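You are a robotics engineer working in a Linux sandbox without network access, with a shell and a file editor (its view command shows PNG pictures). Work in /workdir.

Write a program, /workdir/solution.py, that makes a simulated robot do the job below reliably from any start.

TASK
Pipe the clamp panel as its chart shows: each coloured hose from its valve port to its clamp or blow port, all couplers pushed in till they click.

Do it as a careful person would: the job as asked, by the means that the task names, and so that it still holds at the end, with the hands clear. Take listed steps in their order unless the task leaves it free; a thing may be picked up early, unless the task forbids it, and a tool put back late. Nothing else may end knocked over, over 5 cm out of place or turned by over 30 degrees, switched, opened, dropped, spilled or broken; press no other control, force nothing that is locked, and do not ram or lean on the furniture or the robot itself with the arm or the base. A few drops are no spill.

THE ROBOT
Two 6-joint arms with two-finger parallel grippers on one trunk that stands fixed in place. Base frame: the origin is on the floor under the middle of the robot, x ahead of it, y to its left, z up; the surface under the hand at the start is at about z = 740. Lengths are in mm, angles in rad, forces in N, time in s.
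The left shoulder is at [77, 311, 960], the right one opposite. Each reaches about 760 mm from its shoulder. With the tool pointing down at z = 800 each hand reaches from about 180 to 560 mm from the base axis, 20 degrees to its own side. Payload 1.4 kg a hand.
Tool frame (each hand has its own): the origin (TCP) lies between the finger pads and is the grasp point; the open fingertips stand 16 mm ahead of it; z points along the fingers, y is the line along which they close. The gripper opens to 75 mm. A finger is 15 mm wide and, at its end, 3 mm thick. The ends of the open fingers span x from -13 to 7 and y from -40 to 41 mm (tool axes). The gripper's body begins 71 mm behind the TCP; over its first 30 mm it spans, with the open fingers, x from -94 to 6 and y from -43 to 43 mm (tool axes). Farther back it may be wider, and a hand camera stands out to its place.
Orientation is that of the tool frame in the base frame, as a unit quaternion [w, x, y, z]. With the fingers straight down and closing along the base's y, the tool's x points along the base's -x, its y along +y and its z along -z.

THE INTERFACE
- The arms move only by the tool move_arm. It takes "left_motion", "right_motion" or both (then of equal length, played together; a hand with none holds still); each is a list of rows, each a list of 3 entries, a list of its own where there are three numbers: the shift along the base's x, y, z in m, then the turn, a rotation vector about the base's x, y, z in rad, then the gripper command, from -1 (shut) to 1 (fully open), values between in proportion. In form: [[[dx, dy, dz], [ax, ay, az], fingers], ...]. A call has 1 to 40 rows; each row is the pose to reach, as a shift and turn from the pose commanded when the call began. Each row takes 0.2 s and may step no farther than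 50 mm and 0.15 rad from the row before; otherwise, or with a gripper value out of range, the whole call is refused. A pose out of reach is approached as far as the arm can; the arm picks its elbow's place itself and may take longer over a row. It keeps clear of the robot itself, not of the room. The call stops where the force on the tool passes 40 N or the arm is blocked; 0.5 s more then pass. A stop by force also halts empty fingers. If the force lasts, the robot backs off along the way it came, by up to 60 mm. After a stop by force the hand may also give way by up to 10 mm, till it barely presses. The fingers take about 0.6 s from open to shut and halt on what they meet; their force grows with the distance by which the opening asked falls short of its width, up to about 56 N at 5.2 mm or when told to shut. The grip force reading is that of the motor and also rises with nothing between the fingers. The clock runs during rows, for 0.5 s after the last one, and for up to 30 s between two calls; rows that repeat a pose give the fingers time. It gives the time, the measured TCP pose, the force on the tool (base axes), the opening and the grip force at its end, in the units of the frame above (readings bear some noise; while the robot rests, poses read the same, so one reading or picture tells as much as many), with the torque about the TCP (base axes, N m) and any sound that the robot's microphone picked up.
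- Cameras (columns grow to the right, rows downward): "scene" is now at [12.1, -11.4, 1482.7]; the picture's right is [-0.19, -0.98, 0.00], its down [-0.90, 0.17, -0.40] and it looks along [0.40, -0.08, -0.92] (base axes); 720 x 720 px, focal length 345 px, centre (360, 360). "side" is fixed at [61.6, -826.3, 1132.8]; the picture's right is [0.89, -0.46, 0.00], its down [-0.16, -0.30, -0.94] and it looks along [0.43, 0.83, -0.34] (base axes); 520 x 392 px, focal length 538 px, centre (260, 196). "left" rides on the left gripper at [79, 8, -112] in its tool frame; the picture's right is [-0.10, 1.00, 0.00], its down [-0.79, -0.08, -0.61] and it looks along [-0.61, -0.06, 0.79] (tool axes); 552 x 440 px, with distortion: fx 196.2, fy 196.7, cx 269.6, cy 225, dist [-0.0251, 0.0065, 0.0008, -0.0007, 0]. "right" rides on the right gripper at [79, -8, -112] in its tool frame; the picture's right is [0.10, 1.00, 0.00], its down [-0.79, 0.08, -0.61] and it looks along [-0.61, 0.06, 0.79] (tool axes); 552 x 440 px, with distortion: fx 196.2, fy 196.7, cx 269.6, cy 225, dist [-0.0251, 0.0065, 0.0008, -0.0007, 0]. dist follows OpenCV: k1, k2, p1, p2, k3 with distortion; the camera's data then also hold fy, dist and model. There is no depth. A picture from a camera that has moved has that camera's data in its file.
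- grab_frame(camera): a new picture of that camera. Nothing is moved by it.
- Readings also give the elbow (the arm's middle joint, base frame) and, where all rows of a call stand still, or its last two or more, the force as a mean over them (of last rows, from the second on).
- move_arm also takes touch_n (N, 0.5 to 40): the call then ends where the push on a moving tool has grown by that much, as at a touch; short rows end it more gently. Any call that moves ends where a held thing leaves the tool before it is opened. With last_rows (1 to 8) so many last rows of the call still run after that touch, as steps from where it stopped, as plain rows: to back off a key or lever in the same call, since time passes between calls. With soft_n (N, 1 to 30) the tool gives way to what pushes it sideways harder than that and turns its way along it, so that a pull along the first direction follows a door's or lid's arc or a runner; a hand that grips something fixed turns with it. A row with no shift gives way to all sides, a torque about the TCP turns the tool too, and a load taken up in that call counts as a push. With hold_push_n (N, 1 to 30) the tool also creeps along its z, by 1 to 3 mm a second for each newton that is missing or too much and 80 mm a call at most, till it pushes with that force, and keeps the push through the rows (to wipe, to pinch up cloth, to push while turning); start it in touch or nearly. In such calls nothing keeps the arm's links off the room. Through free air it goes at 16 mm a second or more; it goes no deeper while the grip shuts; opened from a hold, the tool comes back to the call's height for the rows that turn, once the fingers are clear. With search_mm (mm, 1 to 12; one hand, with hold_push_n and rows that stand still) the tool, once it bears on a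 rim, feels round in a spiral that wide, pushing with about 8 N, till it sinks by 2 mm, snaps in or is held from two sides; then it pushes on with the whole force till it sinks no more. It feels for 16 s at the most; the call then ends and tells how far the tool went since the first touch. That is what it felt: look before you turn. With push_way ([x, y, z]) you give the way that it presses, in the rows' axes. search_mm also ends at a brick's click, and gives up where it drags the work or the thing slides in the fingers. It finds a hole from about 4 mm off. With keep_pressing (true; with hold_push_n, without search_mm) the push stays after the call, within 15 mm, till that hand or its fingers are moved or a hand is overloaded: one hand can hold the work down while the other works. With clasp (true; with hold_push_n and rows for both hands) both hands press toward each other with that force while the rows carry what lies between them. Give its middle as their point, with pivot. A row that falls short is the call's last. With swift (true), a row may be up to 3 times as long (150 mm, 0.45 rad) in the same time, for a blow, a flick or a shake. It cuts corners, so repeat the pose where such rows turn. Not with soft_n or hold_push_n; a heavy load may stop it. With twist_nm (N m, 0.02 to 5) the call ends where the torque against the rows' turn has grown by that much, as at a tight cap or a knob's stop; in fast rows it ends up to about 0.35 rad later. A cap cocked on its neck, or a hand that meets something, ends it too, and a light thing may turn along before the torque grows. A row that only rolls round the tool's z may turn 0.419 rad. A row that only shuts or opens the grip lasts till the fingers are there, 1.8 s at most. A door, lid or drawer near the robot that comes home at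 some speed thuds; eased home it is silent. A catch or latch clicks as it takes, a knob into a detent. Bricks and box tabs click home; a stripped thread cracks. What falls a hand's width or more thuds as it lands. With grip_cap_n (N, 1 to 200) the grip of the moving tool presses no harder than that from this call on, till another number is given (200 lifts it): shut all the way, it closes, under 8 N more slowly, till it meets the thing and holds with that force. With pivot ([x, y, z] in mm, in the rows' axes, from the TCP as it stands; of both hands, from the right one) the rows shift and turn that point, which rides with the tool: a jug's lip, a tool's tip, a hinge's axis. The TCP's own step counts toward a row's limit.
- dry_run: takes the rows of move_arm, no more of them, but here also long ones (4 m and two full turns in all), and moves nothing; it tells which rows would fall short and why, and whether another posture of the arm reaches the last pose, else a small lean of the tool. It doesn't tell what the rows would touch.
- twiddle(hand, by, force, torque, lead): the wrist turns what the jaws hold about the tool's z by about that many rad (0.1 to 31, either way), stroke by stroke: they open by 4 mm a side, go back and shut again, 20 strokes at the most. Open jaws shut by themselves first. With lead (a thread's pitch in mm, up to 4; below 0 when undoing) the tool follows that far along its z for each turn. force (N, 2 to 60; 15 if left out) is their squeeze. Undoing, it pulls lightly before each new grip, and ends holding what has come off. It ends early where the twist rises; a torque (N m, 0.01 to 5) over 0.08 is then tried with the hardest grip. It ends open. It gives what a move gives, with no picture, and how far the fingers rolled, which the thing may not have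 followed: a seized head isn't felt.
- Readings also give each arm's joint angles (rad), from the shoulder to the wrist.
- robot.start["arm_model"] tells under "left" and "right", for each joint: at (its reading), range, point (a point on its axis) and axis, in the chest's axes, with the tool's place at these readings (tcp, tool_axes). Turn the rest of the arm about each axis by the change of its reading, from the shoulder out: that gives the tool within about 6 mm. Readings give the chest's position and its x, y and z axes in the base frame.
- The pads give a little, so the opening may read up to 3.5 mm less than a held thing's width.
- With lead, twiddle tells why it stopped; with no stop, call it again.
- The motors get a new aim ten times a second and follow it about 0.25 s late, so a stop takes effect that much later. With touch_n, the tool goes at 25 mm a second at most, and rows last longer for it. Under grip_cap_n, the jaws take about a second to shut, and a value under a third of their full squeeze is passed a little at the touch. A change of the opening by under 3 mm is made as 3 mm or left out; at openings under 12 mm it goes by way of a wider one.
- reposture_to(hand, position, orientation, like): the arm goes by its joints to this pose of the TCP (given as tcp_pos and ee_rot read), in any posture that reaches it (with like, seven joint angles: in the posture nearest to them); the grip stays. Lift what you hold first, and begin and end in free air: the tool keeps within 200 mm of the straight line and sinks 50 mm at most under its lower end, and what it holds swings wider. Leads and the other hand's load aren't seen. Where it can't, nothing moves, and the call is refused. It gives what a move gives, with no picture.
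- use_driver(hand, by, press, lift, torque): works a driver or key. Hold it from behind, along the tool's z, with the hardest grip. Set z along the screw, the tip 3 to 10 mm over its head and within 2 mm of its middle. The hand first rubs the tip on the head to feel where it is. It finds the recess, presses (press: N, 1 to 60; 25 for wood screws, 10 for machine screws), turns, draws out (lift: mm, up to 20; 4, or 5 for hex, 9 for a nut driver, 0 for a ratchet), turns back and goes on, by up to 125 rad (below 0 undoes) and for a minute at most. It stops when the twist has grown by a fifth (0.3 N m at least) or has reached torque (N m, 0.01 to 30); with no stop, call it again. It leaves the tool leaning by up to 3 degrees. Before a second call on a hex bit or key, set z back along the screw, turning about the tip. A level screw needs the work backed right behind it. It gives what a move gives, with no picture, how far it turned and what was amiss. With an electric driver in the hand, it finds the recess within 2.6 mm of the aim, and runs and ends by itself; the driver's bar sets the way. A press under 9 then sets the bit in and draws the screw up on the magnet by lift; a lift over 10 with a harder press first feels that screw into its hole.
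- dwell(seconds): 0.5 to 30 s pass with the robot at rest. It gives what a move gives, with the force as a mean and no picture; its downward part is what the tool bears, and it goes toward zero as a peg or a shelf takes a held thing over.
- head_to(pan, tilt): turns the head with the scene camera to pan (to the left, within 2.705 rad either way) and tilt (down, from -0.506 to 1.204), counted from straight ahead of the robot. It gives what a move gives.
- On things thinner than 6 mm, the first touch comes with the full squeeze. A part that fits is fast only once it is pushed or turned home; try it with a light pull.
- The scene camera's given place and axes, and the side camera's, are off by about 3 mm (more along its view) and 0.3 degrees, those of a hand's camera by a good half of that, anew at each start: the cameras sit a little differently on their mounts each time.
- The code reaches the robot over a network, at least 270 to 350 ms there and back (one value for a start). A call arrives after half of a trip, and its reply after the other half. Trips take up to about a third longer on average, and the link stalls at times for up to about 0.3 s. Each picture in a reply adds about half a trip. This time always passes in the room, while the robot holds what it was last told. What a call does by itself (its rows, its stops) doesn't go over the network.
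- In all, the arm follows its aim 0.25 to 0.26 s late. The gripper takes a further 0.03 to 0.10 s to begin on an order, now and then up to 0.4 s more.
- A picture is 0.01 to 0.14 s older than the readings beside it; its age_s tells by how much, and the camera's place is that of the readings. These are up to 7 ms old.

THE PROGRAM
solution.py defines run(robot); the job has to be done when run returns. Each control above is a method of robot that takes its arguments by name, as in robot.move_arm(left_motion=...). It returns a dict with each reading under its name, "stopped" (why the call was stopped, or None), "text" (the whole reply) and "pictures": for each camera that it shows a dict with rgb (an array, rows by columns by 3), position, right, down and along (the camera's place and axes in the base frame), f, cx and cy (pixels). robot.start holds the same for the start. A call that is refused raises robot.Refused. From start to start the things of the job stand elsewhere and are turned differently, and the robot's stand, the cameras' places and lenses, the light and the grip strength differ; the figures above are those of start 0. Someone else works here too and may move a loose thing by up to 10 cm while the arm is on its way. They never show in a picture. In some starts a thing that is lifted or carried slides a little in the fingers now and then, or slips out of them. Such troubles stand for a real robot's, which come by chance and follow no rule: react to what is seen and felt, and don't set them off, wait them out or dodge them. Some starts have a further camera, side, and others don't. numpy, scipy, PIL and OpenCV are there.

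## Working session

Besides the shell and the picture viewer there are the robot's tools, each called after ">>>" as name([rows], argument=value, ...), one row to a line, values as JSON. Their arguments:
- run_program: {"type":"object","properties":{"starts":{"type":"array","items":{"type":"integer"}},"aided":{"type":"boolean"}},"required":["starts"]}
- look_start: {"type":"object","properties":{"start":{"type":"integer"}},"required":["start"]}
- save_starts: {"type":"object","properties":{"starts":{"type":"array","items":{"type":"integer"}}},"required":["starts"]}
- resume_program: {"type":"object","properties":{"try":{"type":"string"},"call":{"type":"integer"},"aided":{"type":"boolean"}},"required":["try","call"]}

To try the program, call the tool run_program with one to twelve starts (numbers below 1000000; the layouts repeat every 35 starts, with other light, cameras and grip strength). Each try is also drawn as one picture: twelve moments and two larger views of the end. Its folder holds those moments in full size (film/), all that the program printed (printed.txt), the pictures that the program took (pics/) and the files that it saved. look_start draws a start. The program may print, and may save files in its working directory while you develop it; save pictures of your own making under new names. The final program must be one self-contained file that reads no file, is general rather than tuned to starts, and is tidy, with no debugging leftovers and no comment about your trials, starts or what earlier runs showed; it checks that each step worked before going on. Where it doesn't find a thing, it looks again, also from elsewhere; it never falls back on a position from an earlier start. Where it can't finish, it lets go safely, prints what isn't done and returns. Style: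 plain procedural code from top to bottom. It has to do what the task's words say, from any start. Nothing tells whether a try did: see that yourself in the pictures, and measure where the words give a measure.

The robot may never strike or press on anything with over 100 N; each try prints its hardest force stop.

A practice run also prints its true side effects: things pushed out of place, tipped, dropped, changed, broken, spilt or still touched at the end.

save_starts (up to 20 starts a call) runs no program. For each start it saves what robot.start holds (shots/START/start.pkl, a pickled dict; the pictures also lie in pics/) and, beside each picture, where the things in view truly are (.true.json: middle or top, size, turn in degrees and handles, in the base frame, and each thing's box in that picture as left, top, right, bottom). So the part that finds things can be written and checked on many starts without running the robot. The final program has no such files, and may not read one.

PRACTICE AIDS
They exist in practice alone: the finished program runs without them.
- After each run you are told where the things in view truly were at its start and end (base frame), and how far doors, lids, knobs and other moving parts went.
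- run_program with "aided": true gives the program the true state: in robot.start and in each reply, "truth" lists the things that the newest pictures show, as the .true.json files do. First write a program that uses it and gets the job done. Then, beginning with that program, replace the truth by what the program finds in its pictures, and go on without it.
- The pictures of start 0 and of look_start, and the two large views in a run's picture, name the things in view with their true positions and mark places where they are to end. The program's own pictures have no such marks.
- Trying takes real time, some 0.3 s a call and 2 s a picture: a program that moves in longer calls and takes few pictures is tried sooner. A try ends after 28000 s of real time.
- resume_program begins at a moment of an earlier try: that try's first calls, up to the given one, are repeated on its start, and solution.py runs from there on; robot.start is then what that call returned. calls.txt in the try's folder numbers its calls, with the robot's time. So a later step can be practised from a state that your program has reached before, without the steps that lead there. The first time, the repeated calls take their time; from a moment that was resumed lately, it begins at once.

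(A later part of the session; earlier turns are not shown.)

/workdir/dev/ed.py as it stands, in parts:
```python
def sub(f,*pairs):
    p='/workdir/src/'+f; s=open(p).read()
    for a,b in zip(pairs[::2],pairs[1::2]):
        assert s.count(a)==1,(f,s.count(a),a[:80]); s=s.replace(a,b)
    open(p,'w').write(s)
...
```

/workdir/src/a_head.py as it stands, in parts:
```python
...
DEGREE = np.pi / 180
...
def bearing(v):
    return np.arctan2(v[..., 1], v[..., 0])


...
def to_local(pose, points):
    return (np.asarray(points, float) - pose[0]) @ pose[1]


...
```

```bash
cd /workdir && cat src/g_job.py
```

```text
# ---------------------------------------------------------------- handling the hoses

SEATED_DEPTH = 13.0
OPEN_GAP, WIDE_GAP = 30.0, 65.0
FREE_SPAN = 205.0


def hold_for(slant, depth):
    """A coupler's pose in the tool's frame, for its slant to the tool's x and its axis so far beyond the TCP."""
    axes = turn(times(-np.pi / 2 - slant, LEFT))
    return times(depth, axes[..., 0]) - 32.0 * axes[..., 2], axes


def holding(job, hand, coupler):
    """The tool's pose that puts the held coupler at this pose."""
    return compose(coupler, inverse(job["hold"][hand]))


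def held_now(job, hand):
    return compose(tool_now(job, hand), job["hold"][hand])


def upright(place, heading, tilt=0.0):
    """A coupler's pose with its nipple down, for a hand with this heading; it may tilt away from the hand."""
    return np.asarray(place, float), turn(times(heading, UP)) @ turn(tilt * LEFT)


def check_grip(job, hand):
    if not 12.0 < job["reply"][hand + "_finger_gap"] < 16.5:
        raise RuntimeError(f"the {hand} hand doesn't hold a coupler")


def stand_off(grasp, hold, distance):
    return shifted(grasp, distance * (grasp[1] @ hold[1]) @ (-1, 0, 0.25))


def plan_grasp(job, hand, colour, end, slant, way, like=None):
    """The best grasp of a coupler from about this way, as its cost, the tool's pose and the hold."""
    axis = end[1][:, 2]
    across = unit(np.cross(UP + 1e-3 * AHEAD, axis))
    rolls, slants, depths = combinations(np.arange(-180, 180, 7.5) * DEGREE, np.arange(5, 56, 5) * DEGREE, (7.0, 9.5, 11.5))
    holds = hold_for(slants, depths)
    rolled = np.c_[np.cross(across, axis), across, axis] @ turn(times(rolls, UP))
    grasps = compose((end[0], rolled), inverse(holds))
    stages = np.stack([joints_to(job, hand, stand_off(grasps, holds, distance)) for distance in (4, 20, 55)], 1)
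    ease = leeway(stages).min(1)
    costs = (abs(slants - slant) / 0.12 - 2 * rolled[:, :, 0] @ way + depths / 12 - 8 * np.minimum(ease, 0.25)
             + 0.4 * (stages[:, 0, 4:] ** 2).sum(1))
    if like is not None:
        costs += 4 * length(turn_between(like[1], grasps[1]))
    fingertips = [to_base(grasps, (x, y, 16))[:, 2] for x in (7, -10) for y in (-17, 17)]
    costs[(ease < 0.04) | (np.min(fingertips, 0) < TABLE_Z - 1.0)] = np.inf
    best = np.argsort(costs)[:100]
    room = clearance(job, hand, stages[best].reshape(-1, 6), job["gap"][hand], colour).reshape(-1, 3).min(1)
    costs = np.where(room > 1.0, costs[best] - 0.6 * np.minimum(room, 7.0), np.inf)
    k = best[costs.argmin()]
    return costs.min(), (grasps[0][k], grasps[1][k]), (holds[0][k], holds[1][k])


def take(job, hand, colour, end, slant, way=-UP):
    """Look at a coupler from two sides and grip it by its sleeve."""
    cost, grasp, hold = plan_grasp(job, hand, colour, end, slant, way)
    if cost == np.inf:
        raise RuntimeError(f"the {hand} hand can't get at the {colour} coupler")
    travel(job, hand, viewpoint(job, hand, end, compose(grasp, hold)[1][:, 0], -0.9))
    views = [look(job, hand)]
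    travel(job, hand, stand_off(grasp, hold, 55))
    views.append(look(job, hand))
    end = measure_coupler(job, colour, views, end)
    cost, grasp, hold = plan_grasp(job, hand, colour, end, slant, way, grasp)
    if cost == np.inf:
        raise RuntimeError(f"the {hand} hand can't get at the {colour} coupler")
    glide(job, hand, stand_off(grasp, hold, 40))
    glide(job, hand, stand_off(grasp, hold, 18))
    glide(job, hand, grasp, 0.2)
    set_gap(job, hand, 0.0)
    job["hold"][hand] = hold
    log("   grip", job["reply"][hand + "_finger_gap"], job["reply"][hand + "_gripper_force"], to_local(held_now(job, hand), to_base(end, 32 * UP)), hold[0], held_now(job, hand)[1][:, 0], "%.1f" % cost)  # DEV
    check_grip(job, hand)


def pick_up(job, colour):
    """Take a loose hose by one coupler and lift it till it hangs free. Returns the hand that has it."""
    plans = [(plan_grasp(job, hand, colour, end, 35 * DEGREE, -UP)[0], hand, k)
             for hand in HANDS for k, end in enumerate(job["ends"][colour])]
    _, hand, k = min(plans)
    take(job, hand, colour, job["ends"][colour][k], 35 * DEGREE)
    job["ends"][colour] = []
    start = held_now(job, hand)
    along = start[1][:, 2]
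    middle = np.clip(to_local(job["panel"], start[0] + 110 * along), (-10, -260, 340), (60, 260, 340))
    lifted = holding(job, hand, shifted(start, 70 * UP + 20 * AHEAD))
    high = holding(job, hand, upright(to_base(job["panel"], middle), -0.3 * SIDE[hand]))
    drive(job, {hand: [*straight(job, hand, tool_now(job, hand), lifted), joints_to(job, hand, high)]}, 0.6)
    loosen(job, hand)
    check_grip(job, hand)
    return hand


def hold_up(job, hand, colour):
    """Hold a hose up between the arms and find its free end. Returns where that hangs in the held coupler's frame."""
    travel(job, hand, holding(job, hand, upright((350, 30 * SIDE[hand], 1080), -30 * DEGREE * SIDE[hand])), 0.6)
    check_grip(job, hand)
    job["ends"][colour] = [find_hanging(job, colour, hand)]
    return to_local(held_now(job, hand), job["ends"][colour][0][0])


def hand_over(job, giver, colour, last):
    """The other hand takes the hanging coupler, the hands change heights, and the first lets go.

    A hose keeps some of its bend. The last hand-over bends it to the taker's side, clear of the plugged hoses.
    """
    taker, side, end = OTHER[giver], SIDE[giver], job["ends"][colour][0]
    job["gap"][taker] = WIDE_GAP
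    take(job, taker, colour, end, 30 * DEGREE, 20 * level(bearing(end[0] - held_now(job, giver)[0]) + (70 if last else 110) * DEGREE * side))
    job["ends"][colour] = []
    headings = (55, 20, 5, 5, 5) if last else (85,) * 5
    stations = [(970, 135, 1070, 0), (985, 150, 1025, 10), (1005, 190, 990, 35), (1020, 220, 975, 55), (1030, 125, 945, 0)]
    for heading, (height, span, other_height, tilt) in zip(headings, stations):
        place = np.array([430, -60 * side, 0])
        poses = {taker: upright(place + height * UP, heading * DEGREE * side),
                 giver: upright(place + span * level(125 * DEGREE * side) + other_height * UP, -55 * DEGREE * side, tilt * DEGREE)}
        drive(job, {hand: straight(job, hand, tool_now(job, hand), holding(job, hand, pose)) for hand, pose in poses.items()}, 0.5)
    loosen(job, taker)
    check_grip(job, taker)
    let_go(job, giver)
    return taker


def let_go(job, hand):
    """Open the fingers and draw them back off the coupler."""
    back = -held_now(job, hand)[1][:, 0]
    job["hold"][hand] = None
    set_gap(job, hand, OPEN_GAP)
    start = tool_now(job, hand)
    clear = shifted(start, 28 * back + 6 * UP)
    drive(job, {hand: [*straight(job, hand, start, clear), *straight(job, hand, clear, shifted(clear, 15 * back + 50 * UP))]}, 0.35)


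def push_lead(hand, joints, tip, force):
    """How far the joints' aims have to lead for a point of the tool to press straight down with this force."""
    return force * levers(hand, joints, tip) / 1000 / JOINT_STIFFNESS


def headings_at(job, hand, colour, port):
    """The headings from which the held coupler might be plugged into a port, and what each costs."""
    headings = np.arange(-130, 131, 4) * DEGREE
    stages = np.stack([joints_to(job, hand, holding(job, hand, upright(port + height * UP - back * level(headings), headings)))
                       for height, back in ((-SEATED_DEPTH, 0), (-7, 28), (20, 36), (15, 0), (60, 0))], 1)
    room = clearance(job, hand, stages[:, 1:].reshape(-1, 6), OPEN_GAP, colour, other_arm=False).reshape(-1, 4).min(1)
    pushing = stages[:, 0] + push_lead(hand, stages[:, 0], job["hold"][hand][0], 28.0)
    centres, radii = arm_balls(job, hand, pushing, OPEN_GAP)
    ease = np.minimum(leeway(stages).min(1), leeway(pushing) + 0.1)
    costs = (np.interp(room, (-10, 2, 8), (40, 3, 0)) + np.interp(ease, (-0.2, 0.05, 0.25), (60, 2, 0))
             + np.interp((box_distance(centres, ROBOT_BOXES) - radii).min(1), (-30, 5), (8, 0)))
    return headings, costs


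def bring_first_end(job, hand, colour, port, hang):
    """Set a hose's hanging end down beside the ports, and carry the held one to just above its port."""
    park(job, OTHER[hand])
    job["ends"][colour] = []
    headings, costs = headings_at(job, hand, colour, port)
    outs, things = level(headings + bearing(hang)), hose_balls(job)
    landings = (port + FREE_SPAN * outs) * (1, 1, 0) + (TABLE_Z + 15) * UP
    costs += np.interp(abs(bearing(outs @ job["panel"][1])) / DEGREE, (0, 70, 115, 135, 180), (20, 2, 0, 0, 6))
    costs += np.interp(cdist(landings, things[:, :3]).min(1), (10, 45), (3, 0))
    heading, out = headings[costs.argmin()], outs[costs.argmin()]
    touch = max(TABLE_Z - hang[2] - port[2], 30)
    plans = []
    for lag in (0.0, 0.1, 0.2, 0.3, 0.4):
        poses = [holding(job, hand, upright(port + reach * out + height * UP, heading * (1 - part * lag)))
                 for reach, height, part in ((40, touch + 135, 1), (40, touch, 0.5), (0, 22, 0), (0, 12, 0))]
        route = np.concatenate([straight(job, hand, a, b) for a, b in zip(poses[:1] + poses, poses)])
        plans.append((min(leeway(route).min() / 0.06, clearance(job, hand, route, 15).min() / 15, 1.0), poses[0], route))
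    _, top, route = max(plans, key=lambda plan: plan[0])
    log("first", np.degrees([heading, bearing(out)]), costs.min(), np.array([p[0] for p in plans]))  # DEV
    travel(job, hand, top, 0.6)
    job["reply"] = job["robot"].dwell(seconds=1.0)
    peek(job)  # DEV
    drive(job, {hand: route}, 0.4)
    loosen(job, hand)
    job["ends"][colour] = [upright(np.r_[(port + (length(hang[:2]) + 30) * out)[:2], TABLE_Z + PLATE_Z], 0.0)]
    return heading


def bring_second_end(job, hand, colour, port):
    """Lift the held end of a plugged hose over the panel's blocks and carry it to just above a port."""
    headings, costs = headings_at(job, hand, colour, port)
    heading = headings[(costs + 2 * abs(headings + 85 * DEGREE * SIDE[hand])).argmin()]
    log("second", np.degrees(heading), costs[headings == heading])  # DEV
    del job["ends"][colour][1:]
    glide(job, hand, shifted(tool_now(job, hand), max(port[2] + 25 - held_now(job, hand)[0][2], 20) * UP))
    travel(job, hand, holding(job, hand, upright(port + 35 * UP, heading)), 0.5, colour)
    glide(job, hand, holding(job, hand, upright(port + 12 * UP, heading)))
    return heading


def push_home(job, hand, port, heading):
    """Lower the held coupler into a port and press, step by step, till it clicks. Returns whether it did."""
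    lead = solve_joints(hand, job["aim"][hand]) - joints_now(job, hand)
    clicked = False
    for depth, force in ((3, 1), (7, 8), (10, 14), (12, 18), (13, 22), (13, 26), (13, 30)):
        joints = joints_to(job, hand, holding(job, hand, upright(port - depth * UP, heading)))
        drive(job, {hand: [joints + lead + push_lead(hand, joints, job["hold"][hand][0], force)]}, 0.25)
        reached = port[2] - held_now(job, hand)[0][2] - 0.3 * force
        clicked = "snap" in str(job["reply"].get("heard"))
        note_push(job, hand, port, force, reached)  # DEV
        if clicked or (force > 5 and reached < 2.0):
            break
    tip = np.r_[port[:2], port[2] - (SEATED_DEPTH if clicked else reached)]
    drive(job, {hand: [joints_to(job, hand, holding(job, hand, upright(tip, heading)))]}, 0.5)
    return clicked


def plug(job, hand, colour, port, heading):
    """With the other hand watching, line the held coupler up over a port, push it in and let go."""
    watcher = OTHER[hand]
    check_grip(job, hand)
    job["ends"][colour].insert(job["plugged"][colour], upright(port + 5 * UP, heading))
    travel(job, watcher, viewpoint(job, watcher, upright(port + 5 * UP, heading), level(heading), 0.8))
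    for _ in range(4):
        for height in (7, 5, 5):
            views = [look(job, watcher), look(job, hand)]
            check_grip(job, hand)
            coupler = measure_held(job, hand, colour, views)
            job["hold"][hand] = compose(inverse(tool_now(job, hand)), coupler)
            settle(job, hand, holding(job, hand, upright(port + height * UP, heading)), 0.8)
            if height < 7 and length((coupler[0] - port)[:2]) < 1.5:
                break
        if push_home(job, hand, port, heading):
            job["ends"][colour][job["plugged"][colour]] = upright(port - SEATED_DEPTH * UP, heading)
            job["plugged"][colour] += 1
            park(job, watcher)
            let_go(job, hand)
            park(job, hand)
            return
        glide(job, hand, holding(job, hand, upright(port + 12 * UP, heading)))
    raise RuntimeError(f"the {colour} coupler doesn't click in")


def pipe_hose(job, colour, valve, clamp):
    """Do the next step for one hose: its first end into the valve port, or its second into the clamp port."""
    outer = "left" if CLAMP_PORTS[clamp, 1] > 0 else "right" if CLAMP_PORTS[clamp, 1] < 0 else None
    hand = next((hand for hand in HANDS if job["hold"][hand] is not None), None)
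    if hand is None:
        survey(job, colour)
    if job["plugged"][colour] == 0:
        port = to_base(job["panel"], VALVE_PORTS[valve])
        hand = hand or pick_up(job, colour)
        hang = hold_up(job, hand, colour)
        for count in range(5):
            if outer is None or hand == outer and (count > 2 or bearing(hang) * SIDE[hand] < -50 * DEGREE):
                break
            hand = hand_over(job, hand, colour, hand != outer)
            hang = hold_up(job, hand, colour)
        heading = bring_first_end(job, hand, colour, port, hang)
    else:
        port = to_base(job["panel"], CLAMP_PORTS[clamp])
        if hand is None:
            end = job["ends"][colour][1]
            hand = outer or ("left" if to_local(job["panel"], end[0])[1] > 0 else "right")
            take(job, hand, colour, end, 40 * DEGREE, -UP - SIDE[hand] * LEFT)
        heading = bring_second_end(job, hand, colour, port)
    plug(job, hand, colour, port, heading)


def begin(robot):
    start = robot.start
    job = {"robot": robot, "reply": start, "trim": FIRST_TRIM.copy(), "doubt": np.diag(FIRST_DOUBT ** 2),
           "aim": {hand: read_pose(start, hand) for hand in HANDS}, "gap": dict.fromkeys(HANDS, OPEN_GAP),
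           "mount": {hand: compose(inverse(read_pose(start, hand)), make_view(start["pictures"][hand])["pose"]) for hand in HANDS},
           "hold": dict.fromkeys(HANDS), "ends": {colour: [] for colour in COLOURS}, "plugged": dict.fromkeys(COLOURS, 0)}
    drive(job, {hand: [solve_joints(hand, parked(hand))] for hand in HANDS})
    view = look(job, "scene")
    job["panel"] = find_panel(view)
    register(view, job["panel"], np.diag([3.0, 3.0, 5.0, 0.005, 0.005, 0.005]) ** 2)
    job["head"] = view["pose"]
    for hand in HANDS:
        calibrate(job, hand)
    return job


def recover(job):
    for hand in HANDS:
        if job["hold"][hand] is not None and job["reply"][hand + "_finger_gap"] < 12:
            let_go(job, hand)
    for hand in HANDS:
        if job["hold"][hand] is None:
            park(job, hand)


def run(robot):
    job = begin(robot)
    for k in (2, 3, 4, 1, 0):
        mishaps = 0
        while job["plugged"][COLOURS[k]] < 2 and mishaps < 2:
            try:
                pipe_hose(job, COLOURS[k], k, k)
            except RuntimeError as trouble:
                log("TROUBLE", trouble)  # DEV
                peek(job)  # DEV
                mishaps += 1
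                recover(job)
        if mishaps > 1: break  # DEV
    survey(job, COLOURS[0])
```

```bash
cd /workdir && cat src/z_dev.py; cat dev/build.py; ls dev; cat dev/res.py dev/rl.py dev/lg dev/lq dev/ed.py
```

```text
# ================================================================ development only
import pickle, time, traceback
np.set_printoptions(precision=1, suppress=True, linewidth=200)
DEV = {"views": [], "cases": [], "truth": {}, "n": 0, "calls": 0, "track": []}


def log(*a):
    job = DEV.get("job")
    with open("log.txt", "a") as f:
        print("%6.1f c%d" % (job["reply"]["clock"] if job else 0, DEV["calls"]), *a, file=f)


class Spy:
    def __init__(self, robot):
        self.robot = robot; self.start = robot.start; self.Refused = robot.Refused

    def __getattr__(self, name):
        def call(**kw):
            r = getattr(self.robot, name)(**kw)
            DEV["calls"] += 1
            if r.get("truth") is not None:
                DEV["now"] = r["truth"]
            if r.get("heard") or r.get("stopped"):
                log("   !", r.get("heard"), r.get("stopped"))
            if name == "move_arm":
                extra = [l for l in r["text"].split("\n") if not l.startswith(("left_", "right_", "chest", "head", "clock", "heard", "stopped")) and "joints allow" not in l]
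                if extra: log("   text", extra)
            return r
        return call


def true_panel(job):
    p = job["panel"][0]
    return np.array([round(p[0] / 50) * 50, round((p[1] + 10) / 50) * 50 - 10, 740.0]), np.eye(3)


def true_ends(job, colour, things=None):
    things = things or DEV.get("now") or []
    hose = [t for t in things if t["name"] == colour + " air hose"]
    out = []
    for t in things:
        if t["name"] == colour + " coupler" and hose:
            c = np.array(t["centre"]); corners = np.array(hose[0]["corners"])
            a = unit(corners[length(corners - c).argmin()] - c)
            tilt = np.radians(t["tilt"])
            a = np.r_[unit(a[:2] + 1e-6) * np.sin(tilt), abs(np.cos(tilt)) * (1 if a[2] >= 0 else -1)]
            y = unit(np.cross(UP + 1e-3 * AHEAD, a))
            out.append(compose(job["panel"], compose(inverse(true_panel(job)), (c - 20 * a, np.c_[np.cross(y, a), y, a]))))
    return out


_look = look
def look(job, camera):
    DEV["job"] = job
    view = _look(job, camera)
    DEV["n"] += 1
    view.update(n=DEV["n"], camera=camera, truth=DEV.get("now"), call=DEV["calls"])
    DEV["views"].append({k: v for k, v in view.items() if k not in ("rgb", "hidden")})
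    if camera in HANDS:
        d = view.get("dbg"); s = step_between(view["expected"], view["pose"])
        log("   look", DEV["n"], camera, view["sure"], d and "%d/%d" % (d[2].sum(), d[3]), s[:3], np.degrees(s[3:]).round(1))
    return view


def peek(job):
    if MODE.get("peek"):
        log("peek", look(job, "side")["n"], look(job, "scene")["n"])


def note_push(job, hand, port, force, reached):
    me = held_now(job, hand)
    t = min([t for t in DEV.get("now") or [] if "coupler" in t["name"]], key=lambda t: length(t["centre"] - me[0]), default=None)
    tr = t and (to_base(job["panel"], to_local(true_panel(job), t["centre"])) - port - 20 * UP, t["tilt"])
    log("   push", force, "reached %.1f" % reached, (me[0] - port)[:2], "true", tr, "F", job["reply"][hand + "_force"])


_drive = drive
def drive(job, routes, pace=1.0):
    before = {h: joints_now(job, h) for h in routes}
    _drive(job, routes, pace)
    for h in routes:
        DEV["track"].append((h, before[h], solve_joints(h, job["aim"][h]), joints_now(job, h)))


def traced(f):
    def g(job, *a, **k):
        log(f.__name__, *[x for x in a if isinstance(x, str)])
        t = time.process_time(); r = f(job, *a, **k)
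        return r
    return g


def nearest_true(job, colour, guess, views):
    ends = [e for v in views for e in true_ends(job, colour, v["truth"])]
    if not ends: return None
    e = min(ends[::-1], key=lambda e: length(e[0] - guess[0]))
    w = np.cross(guess[1][:, 2], e[1][:, 2])
    return e[0], turn(unit(w) * np.arctan2(length(w), guess[1][:, 2] @ e[1][:, 2])) @ guess[1]


def case(job, kind, colour, views, guess, hand=None):
    true = nearest_true(job, colour, guess, views)
    DEV["cases"].append(dict(kind=kind, colour=colour, views=[v["n"] for v in views], guess=guess, true=true, hand=hand,
                             tool=hand and tool_now(job, hand), ends={c: list(e) for c, e in job["ends"].items()}, plugged=dict(job["plugged"])))
    if true: log("   case", kind, colour, "true-guess", to_local(guess, true[0]), np.degrees(true[1][:, 2] @ guess[1])[:2])
    return true


if MODE.get("truth"):
    def survey(job, colour):
        views = [look(job, c) for c in ("scene", "left", "right")]
        case(job, "survey", colour, views, job["panel"])
        for c in COLOURS:
            n = job["plugged"][c]; ends = job["ends"][c][:n]
            for v in views:
                ends += [e for e in true_ends(job, c, v["truth"]) if all(length(e[0] - o[0]) > 15 for o in ends)]
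            job["ends"][c] = ends
        log("survey", colour, [(to_local(job["panel"], e[0]), e[1][:, 2]) for e in job["ends"][colour]])
        if MODE.get("peek"): log("peek", look(job, "side")["n"])

    def measure_coupler(job, colour, views, end):
        return case(job, "free", colour, views, end)

    def measure_held(job, hand, colour, views):
        return case(job, "held", colour, views, held_now(job, hand), hand) or held_now(job, hand)

    def find_hanging(job, colour, giver):
        other = OTHER[giver]
        travel(job, other, (np.array([330.0, 170 * SIDE[other], 1100]), tool_axes(-70 * DEGREE * SIDE[other], 60 * DEGREE)))
        job["reply"] = job["robot"].dwell(seconds=1.0)
        held = held_now(job, giver)
        end = case(job, "hang", colour, [look(job, c) for c in ("scene", "left", "right")], shifted(held, -150 * UP), giver)
        log("arch", to_local(held, end[0]), np.degrees(bearing(to_local(held, end[0]))).round())
        return end

_pipe_hose = pipe_hose
def pipe_hose(job, colour, *a):
    DEV.setdefault("states", {})[DEV["calls"]] = pickle.dumps({k: v for k, v in job.items() if k not in ("robot", "reply")})
    log("STEP", colour, job["plugged"][colour])
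    _pipe_hose(job, colour, *a)

for _n in "take pick_up hand_over let_go bring_first_end bring_second_end plug push_home viewpoint".split():
    globals()[_n] = traced(globals()[_n])

_run = run
def run(robot):
    try:
        _run(Spy(robot))
    except Exception:
        log(traceback.format_exc()); print(traceback.format_exc()[-200:])
    job = DEV.pop("job")
    DEV["state"] = {k: v for k, v in job.items() if k not in ("robot", "reply")}
    pickle.dump(DEV, open("dev.pkl", "wb"))
    print("plugged", job["plugged"], "clock", job["reply"]["clock"])
#!/usr/bin/env python3
"""build.py [final | key=value ...]"""
import sys,glob
def source(final=False,mode=None):
    s=''
    for f in sorted(glob.glob('/workdir/src/[a-y]_*.py')): s+=open(f).read()
    if final: return ''.join(l for l in s.splitlines(True) if not l.rstrip().endswith('# DEV'))
    return s+'\nMODE = %r\n'%(mode or {})+open('/workdir/src/z_dev.py').read()
if __name__=='__main__':
    a=sys.argv[1:]
    s=source(True) if a==['final'] else source(False,{k:eval(v) for k,v in (x.split('=') for x in a)})
    compile(s,'solution.py','exec'); open('/workdir/solution.py','w').write(s); print(len(s.splitlines()),'lines')
ba.pkl
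ba.py
ba2.pkl
build.py
camlib.py
e1.py
e2.py
e3.py
e4.py
e5.py
e6.py
e7.py
e8.py
e9.py
ed.py
exp.py
idk.py
lg
lib0.py
lq
mont.py
mont2.py
mv.py
pan1.py
pan2.py
panels.pkl
rect.py
reg.pkl
res.py
rl.py
t_arm.py
t_arm2.py
t_el.py
t_ho.py
t_lay.py
t_ov.py
t_reg.py
t_sw.py
t_x.py
tr.py
x1.py
#!/usr/bin/env python3
"""res.py RUN CALL [k=v..] : build a solution that resumes with the state that RUN had at that STEP"""
import sys,pickle
from build import source
from mv import rundir
st=pickle.load(open(rundir(sys.argv[1])+'/dev.pkl','rb'))['states'][int(sys.argv[2])]
s=source(False,{k:eval(v) for k,v in (x.split('=') for x in sys.argv[3:])})
s+='''
def begin(robot):
    job=pickle.loads(%r); job.update(robot=robot,reply=robot.start); DEV["job"]=job
    job["reply"]=robot.dwell(seconds=0.5); DEV["calls"]+=%s
    return job
'''%(st,sys.argv[2])
open('/workdir/solution.py','w').write(s)
import sys,time,glob,pickle,json,os
from build import source
from mv import tile,rundir,ids
exec(compile(source(False,{}).split('\nMODE =')[0],'src','exec'))
np.set_printoptions(precision=1,suppress=True,linewidth=220)
def log(*a): print(*a)
def peek(job): pass
_C={}
def dev(run):
    if run not in _C: _C[run]=pickle.load(open(rundir(run)+'/dev.pkl','rb'))
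    return _C[run]
def getview(run,n):
    m=dev(run)['views'][n-1]; f=sorted([g for g in glob.glob(rundir(run)+'/pics/*.png') if '/000_' not in g],key=lambda g:int(os.path.basename(g).split('_')[0]))[n-1-len(dev(run)['views'])][:-4]; assert f.endswith(m['camera'])
    pic=json.load(open(f+'.json')); pic['rgb']=cv2.imread(f+'.png')[:,:,::-1]
    v=make_view(pic); v.update(m); return v
def show(ims,cols): cv2.imwrite('/workdir/view/a.png',tile([np.clip(i,0,255).astype(np.uint8) for i in ims],cols)[:,:,::-1])
if __name__=='__main__':
    a=sys.argv; ims=[]
    for n in ids(a[2]):
        v=getview(a[1],n); im=(255*(v['rgb']/255)**.75).astype(np.uint8)
        if im.shape[0]==720: im=cv2.resize(im[215:465,203:517],(552,440),interpolation=cv2.INTER_CUBIC)
        z=float(a[4]) if len(a)>4 else 1; im=cv2.resize(im,None,fx=z,fy=z,interpolation=cv2.INTER_AREA if z<1 else cv2.INTER_CUBIC)
        cv2.putText(im,'%d %s'%(n,v['camera']),(4,16),0,0.55,(255,255,0),1,cv2.LINE_AA); ims.append(im)
    show(ims,int(a[3]))
#!/bin/bash
# lg RUN[.START] [tail]
d=$(cd /workdir/dev; python3 -c "from mv import rundir; print(rundir('$1'))")
grep -v "look .*True\|^  *File\|^    \|viewpoint\|case survey" $d/log.txt | sed 's/array//g' | cut -c1-220 | tail -${2:-100}
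#!/bin/bash
/workdir/dev/lg $1 2000 | grep -v "case free\|case hang\|False None\|push 1 \|push 8\|snap\|let_go\|push_home\| route\|bring_" | cut -c1-170 | tail -${2:-200}
def sub(f,*pairs):
    p='/workdir/src/'+f; s=open(p).read()
    for a,b in zip(pairs[::2],pairs[1::2]):
        assert s.count(a)==1,(f,s.count(a),a[:80]); s=s.replace(a,b)
    open(p,'w').write(s)
def func(f,name,new):
    import re
    p='/workdir/src/'+f; s=open(p).read()
    m=re.search(r'^def %s\(.*?(?=^\S|\Z)'%name,s[s.index('def %s('%name):].replace('\n','\n',1),re.S|re.M)
    i=s.index('def %s('%name); j=re.search(r'\n(?=[^\s])',s[i:]); j=i+j.end() if j else len(s)
    open(p,'w').write(s[:i]+(new.strip('\n')+'\n\n\n' if new.strip() else '')+s[j:])
```

```bash
cd /workdir/dev && cat > /tmp/p.py <<'E'
from ed import *
sub('g_job.py',
"    costs += np.interp(abs(bearing(outs @ job[\"panel\"][1])) / DEGREE, (0, 70, 115, 135, 180), (20, 2, 0, 0, 6))\n",
"    ways = outs @ job[\"panel\"][1]\n    costs += np.interp(abs(bearing(ways)) / DEGREE, (0, 70, 115, 135, 180), (20, 2, 0, 0, 6))\n    costs += 30 * (ways[:, 1] * to_local(job[\"panel\"], port)[1] < -1)\n",
"(1020, 220, 975, 55)","(1020, 220, 975, 45)")
E
PYTHONPATH=. python3 /tmp/p.py && python3 res.py 024 105 truth=1 peek=1; ls ../runs | tail -5; cat mv.py
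```

```text
023_start12
024_start12
025_start12
026_start12
027_start12
#!/usr/bin/env python3
"""mv.py run ids cols scale [x0 y0 x1 y1]"""
import sys,glob,pickle,cv2,numpy as np
def rundir(n):
    n=str(n); r,_,s=n.partition('.')
    return sorted(glob.glob('/workdir/runs/%03d_start%s'%(int(r),s or '*')))[0]
def shot(run,i): return pickle.load(open(glob.glob(rundir(run)+'/s%03d_*.pkl'%i)[0],'rb'))
def tile(ims,cols):
    h=max(i.shape[0] for i in ims); w=max(i.shape[1] for i in ims)
    ims=[np.pad(i,((0,h-i.shape[0]),(0,w-i.shape[1]),(0,0))) for i in ims]
    while len(ims)%cols: ims.append(ims[0]*0)
    return np.vstack([np.hstack(ims[i:i+cols]) for i in range(0,len(ims),cols)])
def ids(s):
    o=[]
    for p in s.split(','):
        if '-' in p: a,b=p.split('-'); o+=list(range(int(a),int(b)+1))
        else: o.append(int(p))
    return o
if __name__=='__main__':
    a=sys.argv; ims=[]
    for i in ids(a[2]):
        d=shot(a[1],i); im=d['pic']['rgb']
        if len(a)>5: x0,y0,x1,y1=map(int,a[5:9]); im=im[y0:y1,x0:x1]
        elif im.shape[0]==720: im=im[140:580,84:636]
        im=cv2.resize(im,None,fx=float(a[4]),fy=float(a[4]),interpolation=cv2.INTER_CUBIC if float(a[4])>=1 else cv2.INTER_AREA)
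        cv2.putText(im,'%d %s'%(i,d['cam']),(4,16),0,0.55,(255,255,0),1,cv2.LINE_AA); ims.append(im)
    cv2.imwrite('/workdir/view/a.png',tile(ims,int(a[3]))[:,:,::-1])
```

View /workdir/start0/pics/000_scene.png

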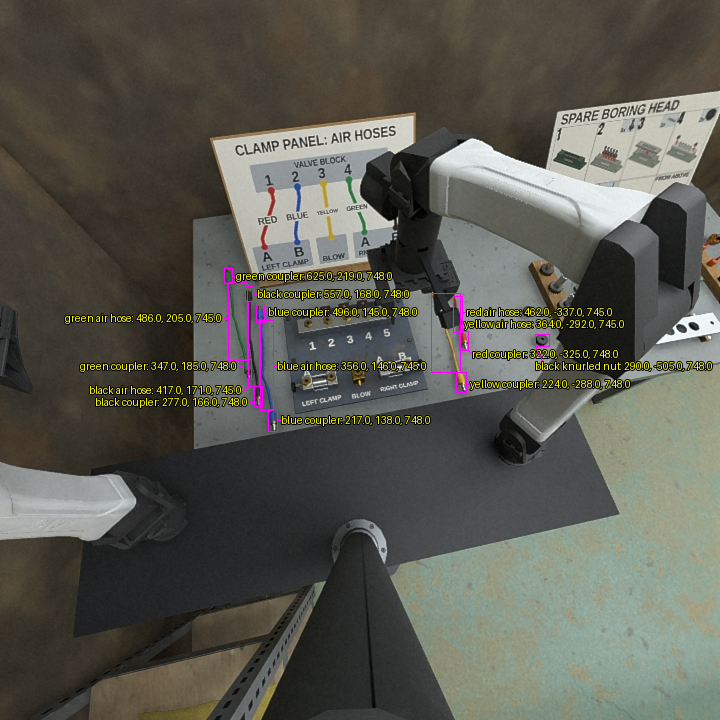

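>>> resume_program(try="024_start12", call=105, aided=true)

```text
start 12: the program ran to its end; ended at 366 s after 81 calls; force stops 0; side effects: none; picture: runs/028_start12/film.png
truly, at the start (base frame, mm): red air hose middle [371.0, -314.0, 745.0]; red coupler middle [505.0, -354.0, 748.0], turned -108.0 degrees; red coupler middle [239.0, -267.0, 748.0], turned -108.0 degrees; blue air hose middle [387.0, 180.0, 745.0]; blue coupler middle [527.0, 166.0, 748.0], turned -94.0 degrees; blue coupler middle [247.0, 186.0, 748.0], turned -94.0 degrees; yellow air hose middle [378.0, -236.0, 745.0]; yellow coupler middle [515.0, -267.0, 748.0], turned -104.0 degrees; yellow coupler middle [244.0, -197.0, 748.0], turned -104.0 degrees; green air hose middle [459.0, 300.0, 745.0]; green coupler middle [598.0, 285.0, 748.0], turned -95.0 degrees; green coupler middle [319.0, 307.0, 748.0], turned -95.0 degrees; black air hose middle [453.0, 245.0, 745.0]; black coupler middle [593.0, 228.0, 748.0], turned -95.0 degrees; black coupler middle [314.0, 252.0, 748.0], turned -95.0 degrees; black knurled nut middle [290.0, -455.0, 748.0], turned -90.0 degrees
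truly, at the end (base frame, mm): red air hose middle [371.0, -314.0, 745.0]; red coupler middle [505.0, -354.0, 748.0], turned -108.0 degrees; red coupler middle [239.0, -267.0, 748.0], turned -108.0 degrees; blue air hose middle [387.0, 177.0, 745.0]; blue coupler middle [527.0, 165.0, 748.0], turned -91.0 degrees; blue coupler middle [247.0, 187.0, 748.0], turned -96.0 degrees; yellow air hose middle [348.0, -9.0, 864.0]; yellow coupler middle [280.0, -10.0, 794.0], turned -46.0 degrees; yellow coupler middle [420.0, -10.0, 795.0], turned 6.0 degrees; green air hose middle [368.0, -102.0, 846.0]; green coupler middle [420.0, -55.0, 794.0], turned -35.0 degrees; green coupler middle [303.0, -153.0, 767.0], turned -57.0 degrees; black air hose middle [453.0, 245.0, 745.0]; black coupler middle [593.0, 228.0, 748.0], turned -95.0 degrees; black coupler middle [314.0, 252.0, 748.0], turned -95.0 degrees; black knurled nut middle [290.0, -455.0, 748.0], turned -90.0 degrees
plugged {'red': 0, 'blue': 0, 'yellow': 2, 'green': 1, 'black': 0} clock 355.1
```

```bash
cd /workdir/dev && ./lq 28
```

```text
 216.3 c106 STEP green 0
 216.3 c109 survey green [(([267.9, 293.3,   8. ]), ([-1. ,  0.1,  0. ])), (([-50.9, 318.7,   8. ]), ([ 1. , -0.1,  0. ]))]
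 216.3 c110 peek 4
 216.3 c110 pick_up green
 216.3 c110 take left green
 236.2 c118    grip 14.6 60.0 [-0.4 -0.  32.2] [24.1  0.  23.9] [-0.  0. -1.] -4.3
 252.0 c125 arch [ 130.1   25.3 -109.4] 11.0
 252.0 c125 hand_over left green
 252.0 c125 take right green
 271.1 c133    grip 15.0 60.0 [-0.8  1.4 31.9] [24.2  0.  22.1] [0.7 0.8 0.1] -45.3
 300.0 c146 arch [-25.7  91.5 -69.7] 106.0
 305.9 c147 first [ 110.  -144.3] 1.2157318812845612 [0.8 1.  1.  1.  1. ]
 313.3 c151 peek 15 16
 318.7 c152 plug right green
 322.5 c155    case held green true-guess [-1.8 -0.8 -1.7] [0.  0.6]
 327.3 c159    case held green true-guess [ 0.1  0.8 -0.2] [ 0.5 -0.9]
 339.8 c165    push 14 reached 11.5 [ 1.6 -2.9] true (([  0. ,   0. , -12.5]), 1) F [-1.0, -0.2, 15.7]
 355.1 c170 STEP green 1
 355.1 c173 survey green [(([ 70. , -45. ,  33.5]), ([0., 0., 1.])), (([ -51.9, -141.4,    7.7]), ([ 0.2, -0.1,  1. ]))]
 355.1 c174 peek 24
 355.1 c174 take right green
 355.1 c174 TROUBLE the right hand can't get at the green coupler
 355.1 c176 peek 25 26
 355.1 c176 STEP green 1
 355.1 c179 survey green [(([ 70. , -45. ,  33.5]), ([0., 0., 1.])), (([ -51.9, -141.4,    7.7]), ([ 0.2, -0.1,  1. ]))]
 355.1 c180 peek 30
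 355.1 c180 take right green
 355.1 c180 TROUBLE the right hand can't get at the green coupler
 355.1 c182 peek 31 32
 355.1 c185 survey red [(([ 174.1, -349.8,    8. ]), ([-1. ,  0.3,  0. ])), (([-129.9, -250.4,    8. ]), ([ 0.9, -0.3,  0. ]))]
 355.1 c186 peek 36
```

```bash
cd /workdir/dev && python3 rl.py 28 15,16,25,26 2
```

```text
(no output)
```

View /workdir/view/a.png

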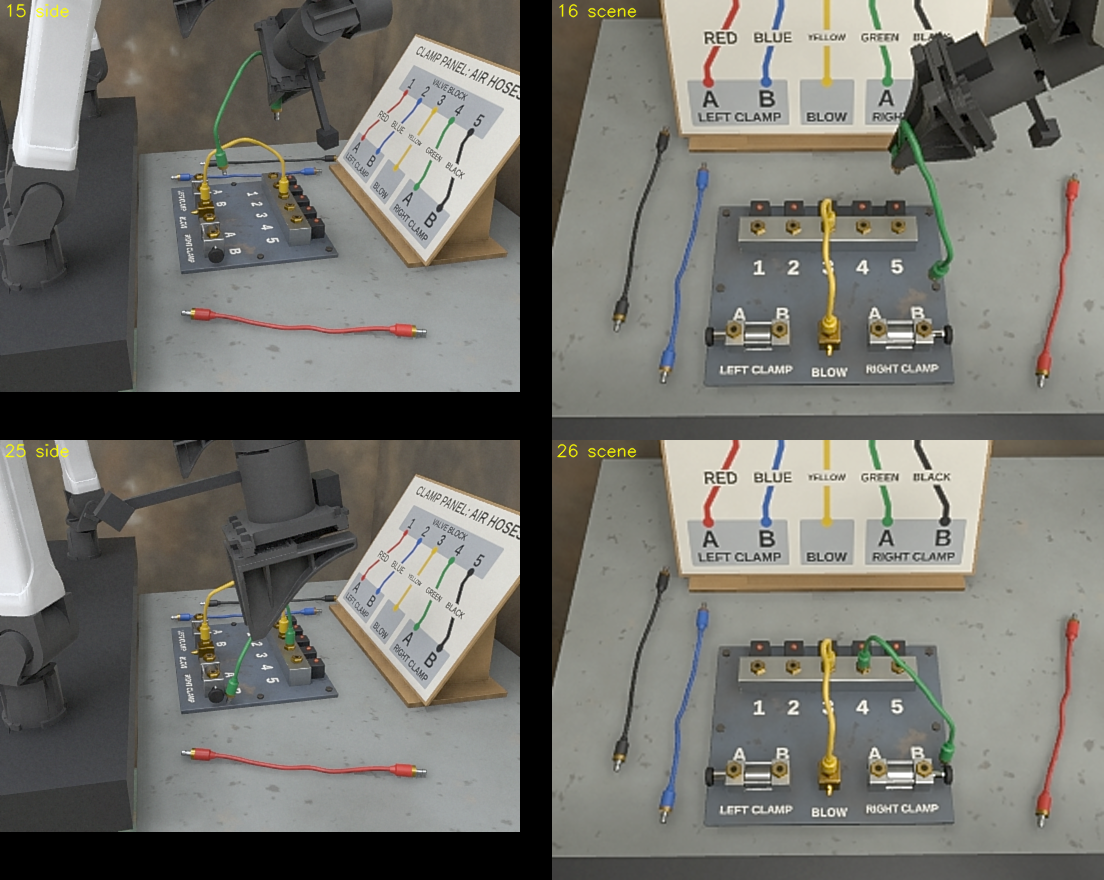

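```bash
cd /workdir/dev && for f in t_ov.py t_el.py t_lay.py t_ho.py t_x.py t_sw.py t_arm2.py exp.py; do echo "== $f"; head -c 1300 $f; done; for i in 1 2 3 4 5 6 7 8 9; do echo "== e$i"; grep -n "hold_for\|slant\|lean" e$i.py | head -4 | cut -c1-160; done
```

```text
== t_ov.py
import sys,time,glob,pickle
for f in sorted(glob.glob('/workdir/src/[a-c]_*.py')): exec(compile(open(f).read(),f,'exec'))
from mv import shot,tile
from mont import load
D=pickle.load(open('reg.pkl','rb'))
def seg(im,v,a,b,c,z):
    P=np.linspace(a,b,60); ok=to_local(v['pose'],P)[:,2]>10
    for p in project(v,P[ok]): 
        if np.abs(p).max()<3000: cv2.circle(im,(int((p[0]+.5)*z),int((p[1]+.5)*z)),1,c,-1)
def box(im,v,C,c,z):
    for i in range(8):
        for b in (1,2,4):
            if not i&b: seg(im,v,C[i],C[i|b],c,z)
def draw(v,true,z=1.5):
    im=cv2.resize((255*(v['rgb']/255)**.6).astype(np.uint8),None,fx=z,fy=z,interpolation=cv2.INTER_CUBIC)
    box(im,v,box_corners(((-85,-440,803),(163,440,853))),(255,0,0),z)
    ch=compose(true,(np.array([226,0,12.]),turn([0,np.radians(30),0])))
    box(im,v,to_base(ch,box_corners(((0,-215,0),(5,215,310)))),(0,255,0),z)
    box(im,v,to_base(true,box_corners(((220,-200,0),(400,200,12)))),(0,0,255),z)
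    return im
panel,R=D['11.12']; true=(np.array([350,-10,740.]),np.eye(3)); ims=[]
for r in R:
    if r['i'] in (26,33,1):
        v=make_view(shot('11.12',r['i'])['pic']); v['pose']=compose(true,compose(inverse(panel),r['pose'])); ims.append(draw(v,true))
ims.append(draw(make_view(load(31)['pictures']['side']),(np.array([300,40,740.]),n== t_el.py
import numpy as np
from scipy.optimize import minimize
def shape(tilt,k,ground=None):
    n=24; ds=232/n
    def pts(th):
        a=np.r_[tilt,th]; L=np.r_[44,np.full(n,ds),44]
        return np.c_[np.r_[0,np.cumsum(L*np.sin(a))],np.r_[0,np.cumsum(L*np.cos(a))]]
    def E(th):
        p=pts(th); a=np.r_[tilt,th]
        e=k*(np.diff(a)**2).sum()/ds/2+ (p[-1,1]+p[-2,1])/2*0.7+0.3*p[1:-1,1].mean()
        if ground is not None: e+=max(0,ground-p[-1,1])**2
        return e
    r=minimize(E,np.linspace(tilt,3,n+1)); p=pts(r.x); return p[-1].round(),np.degrees(r.x[-1]).round(),p[:,1].max().round()
for k in (3000,4000,5000,6000):
    print(k,[shape(np.radians(t),k) for t in (0,20,40,60,90)])
    print('   ',shape(0,k,-35),shape(0,k,-60))
== t_lay.py
import sys,time,glob,pickle
for f in sorted(glob.glob('/workdir/src/[a-c]_*.py')): exec(compile(open(f).read(),f,'exec'))
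from mont import load
from mv import tile
np.set_printoptions(precision=1,suppress=True,linewidth=220)
ims=[];P={}
for s in range(35):
    d=load(s); v=make_view(d['pictures']['scene']); panel=find_panel(v)
    print(s,None if panel is None else (panel[0][:2],round(np.degrees(np.arctan2(panel[1][1,0],panel[1][0,0])),1)),d['head pan, tilt'],d['left_tcp_pos'],d['right_tcp_pos'],list(d['pictures']))
    P[s]=panel
    if panel is None: continue
    xs,ys=np.arange(420,-220,-2.8),np.arange(500,-600,-2.8)
    g=np.stack(np.broadcast_arrays(xs[:,None],ys[None,:],0),-1)
    t=sample(v['rgb'],project(v,to_base(panel,g))).astype(np.uint8)
    for y in range(-600,501,100):
        for x in range(-200,401,100): cv2.circle(t,(int((500-y)/2.8),int((420-x)/2.8)),1,(255,0,255),-1)
    cv2.putText(t,str(s),(4,16),0,.6,(255,255,0),2); ims.append(t)
pickle.dump(P,open('panels.pkl','wb'))
cv2.imwrite('../view/a.png',tile(ims[:25],5)[:,:,::-1])
== t_ho.py
from t_sw import *
job=mk(350,0,()); 
for slant in (30,35):
  job['hold']={h:hold_for(slant*DEGREE,9.5) for h in HANDS}
  res=[]
  for x in (300,330,360,390):
   for y in (0,30,60,90):
    for z in (1050,1080):
     for hg in (-10,-20,-30,-40,-50):
      w=[]
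      for dl in (-25,0,25):
        b=(hg+dl)*DEGREE; P=np.array([x,y,z]); Q=P+130*level(b)-112*UP; ht=b+55*DEGREE
        J=lambda h,p,a: joints_to(job,h,holding(job,h,upright(p,a)))
        g=[J('left',P,hg*DEGREE),J('left',P-112*UP,hg*DEGREE),J('left',P-60*UP-45*level(hg*DEGREE),hg*DEGREE)]
        t=[J('right',Q,ht),J('right',Q+112*UP,ht),J('right',Q-55*level(ht),ht)]
        w.append(leeway(np.array(g+t)).min())
      res.append((round(min(w),2),x,y,z,hg))
  print(slant,sorted(res)[::-1][:8])
  for px,py in ((350,-60),(350,90),(300,-10),(300,40)):
    order=(2,3,4,1,0)
    for n,k in enumerate(order):
        j2=mk(px,py,order[:n]); j2['hold']=job['hold']; hand='right' if k>=2 else 'left'
        o=[]
        for P in (VALVE_PORTS,CLAMP_PORTS):
            h,c=headings_at(j2,hand,COLOURS[k],to_base(j2['panel'],P[k])); ok=np.degrees(h[c<2.5]); o.append((ok.min().round(),ok.max().round()) if len(ok) else c.min())
        print(px,py,COLOURS[k],np.array(o[0]),np.array(o[1]))
== t_x.py
from t_sw import *
job=mk(350,0,(2,3,4,1))
for sg in (25,35):
  job['hold']={'left':hold_for(sg*DEGREE,9.5),'right':hold_for(30*DEGREE,7)}
  for hs in ((55,20,5,5,5),(85,)*5):
    for heading,(height,span,oh,tilt) in zip(hs,[(970, 135, 1070, 0), (985, 150, 1025, 10), (1005, 190, 990, 35), (1020, 220, 975, 55), (1030, 125, 945, 0)]):
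        place=np.array([430,-60,0]); P={'right':upright(place+height*UP,heading*DEGREE),'left':upright(place+span*level(125*DEGREE)+oh*UP,-55*DEGREE,tilt*DEGREE)}
        J={h:joints_to(job,h,holding(job,h,P[h])) for h in P}; B={h:arm_balls(job,h,J[h][None],30) for h in P}
        print(sg,heading,[('%.2f'%leeway(J[h]),int(clearance(job,h,J[h],30,None,False)[0])) for h in J],(cdist(B['left'][0][0],B['right'][0][0])-B['left'][1][:,None]-B['right'][1]).min().round())
== t_sw.py
from rl import *
st=dev('015')['state']
def mk(px,py,done):
    job=dict(st); job['trim']=FIRST_TRIM.copy(); job['panel']=(np.array([px,py,740.]),np.eye(3))
    job['ends']={c:[] for c in COLOURS}; job['plugged']=dict.fromkeys(COLOURS,0)
    for k in done:
        job['ends'][COLOURS[k]]=[upright(to_base(job['panel'],P[k])-13*UP,0) for P in (CLAMP_PORTS,VALVE_PORTS)]; job['plugged'][COLOURS[k]]=2
    job['hold']={h:hold_for(35*DEGREE,9.5) for h in HANDS}
    return job
if __name__=='__main__':
  for px,py in ((350,-60),(350,90),(300,-10),(300,40)):
    order=(2,3,4,1,0)
    for n,k in enumerate(order):
        job=mk(px,py,order[:n]); hand='right' if k>=2 else 'left'; side=SIDE[hand]; colour=COLOURS[k]
        port=to_base(job['panel'],CLAMP_PORTS[k])
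        headings,hc=headings_at(job,hand,colour,port); dirs,lc=landings(job,colour,port,side)
        swing=abs(headings[:,None]-dirs)/DEGREE
        costs=hc[:,None]+lc+np.interp(swing,(0,100,130,150,360),(0,.3,1.5,9,100))
        i,j=np.unravel_index(costs.argmin(),costs.shape); heading,direction=headings[i],dirs[j]
        out=level(direction); hinge=np.cross(UP,out); res=[]
        for lag in (0,.2,.4,.6,.8,1):
            poses=[holding(job,hand,nudged(upright(port,heading+part*lag*(direction-heading)),np.r_[r*out+h*UP,t*DEGREE== t_arm2.py
import sys,time,glob,pickle
for f in sorted(glob.glob('/workdir/src/[a-c]_*.py')): exec(compile(open(f).read(),f,'exec'))
import lib0
np.set_printoptions(precision=2,suppress=True,linewidth=220)
D=pickle.load(open('reg.pkl','rb'))
def grav(hand,q):
    p,R,J=lib0.fk(hand,q)
    # lever arms (m) of a mass near the gripper's motor
    c=p+R@[-35,0,-115]
    w=np.r_[0,0,-1,np.cross(c-p,[0,0,-1])]
    t=J.T@w
    return t
def prep(R):
    prev={}
    for v in R:
        hand=v['hand']; r=v['r']; p=np.array(r[hand+'_tcp_pos']); Rm=lib0.qmat(r[hand+'_ee_rot'])
        v['q']=lib0.ik(hand,p,Rm)[0]; v['tool']=lib0.fk(hand,v['q'])[:2]; v['mount']=compose(inverse(v['tool']),v['read']); v['g']=grav(hand,v['q'])
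        v['dir']=np.sign(v['q']-prev.get(hand,v['q'])); prev[hand]=v['q']
def model(v,x,use):
    k=HANDS.index(v['hand']); a=x[6+24*k:30+24*k]
    dq=a[:6]+use[0]*a[12:18]*v['g']/[1,400,300,100,100,20]+use[1]*a[18:24]*v['dir']+use[2]*a[18:24]*np.tanh(v['g']/10)
    t=lib0.fk(v['hand'],v['q']+dq)[:2]
    return compose(t,compose(v['mount'],(a[6:9],turn(a[9:12]))))
for run,(panel,R) in D.items():
  prep(R)
  for use in [(0,0,0),(1,0,0),(1,1,0),(1,0,1)]:
    sig=np.r_[6,6,1,1e-4,1e-4,.02,np.tile(np.r_[[.03]*6,2,2,3,.003,.003,.003,[.02]*6,[.01]*6],2)]
    def res(z,raw=False):
        x== exp.py
#!/usr/bin/env python3
"""exp.py RUN file [k=v..] : build a solution that resumes with the state of RUN and runs experiment(job)"""
import sys,pickle
from build import source
from mv import rundir
st=pickle.load(open(rundir(sys.argv[1])+'/dev.pkl','rb'))['state']
s=source(False,{k:eval(v) for k,v in (x.split('=') for x in sys.argv[3:])})
s+='\n'+open(sys.argv[2]).read()+'''
def _run(robot):
    job=pickle.loads(%r); job.update(robot=robot,reply=robot.start); DEV["job"]=job
    job["reply"]=robot.dwell(seconds=0.5)
    job["aim"]={h:read_pose(job["reply"],h) for h in HANDS}
    experiment(job)
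'''%pickle.dumps(st)
open('/workdir/solution.py','w').write(s)
== e1
== e2
== e3
== e4
== e5
== e6
== e7
15:        pp,RR=lean_for(h,[0,0,-3],pose(h)[0]+fw*8-[0,0,35])
== e8
22:            me=pose(h); pp,RR=lean_for(h,[0,0,-f],me[0]+fw*8-[0,0,35])
== e9
```

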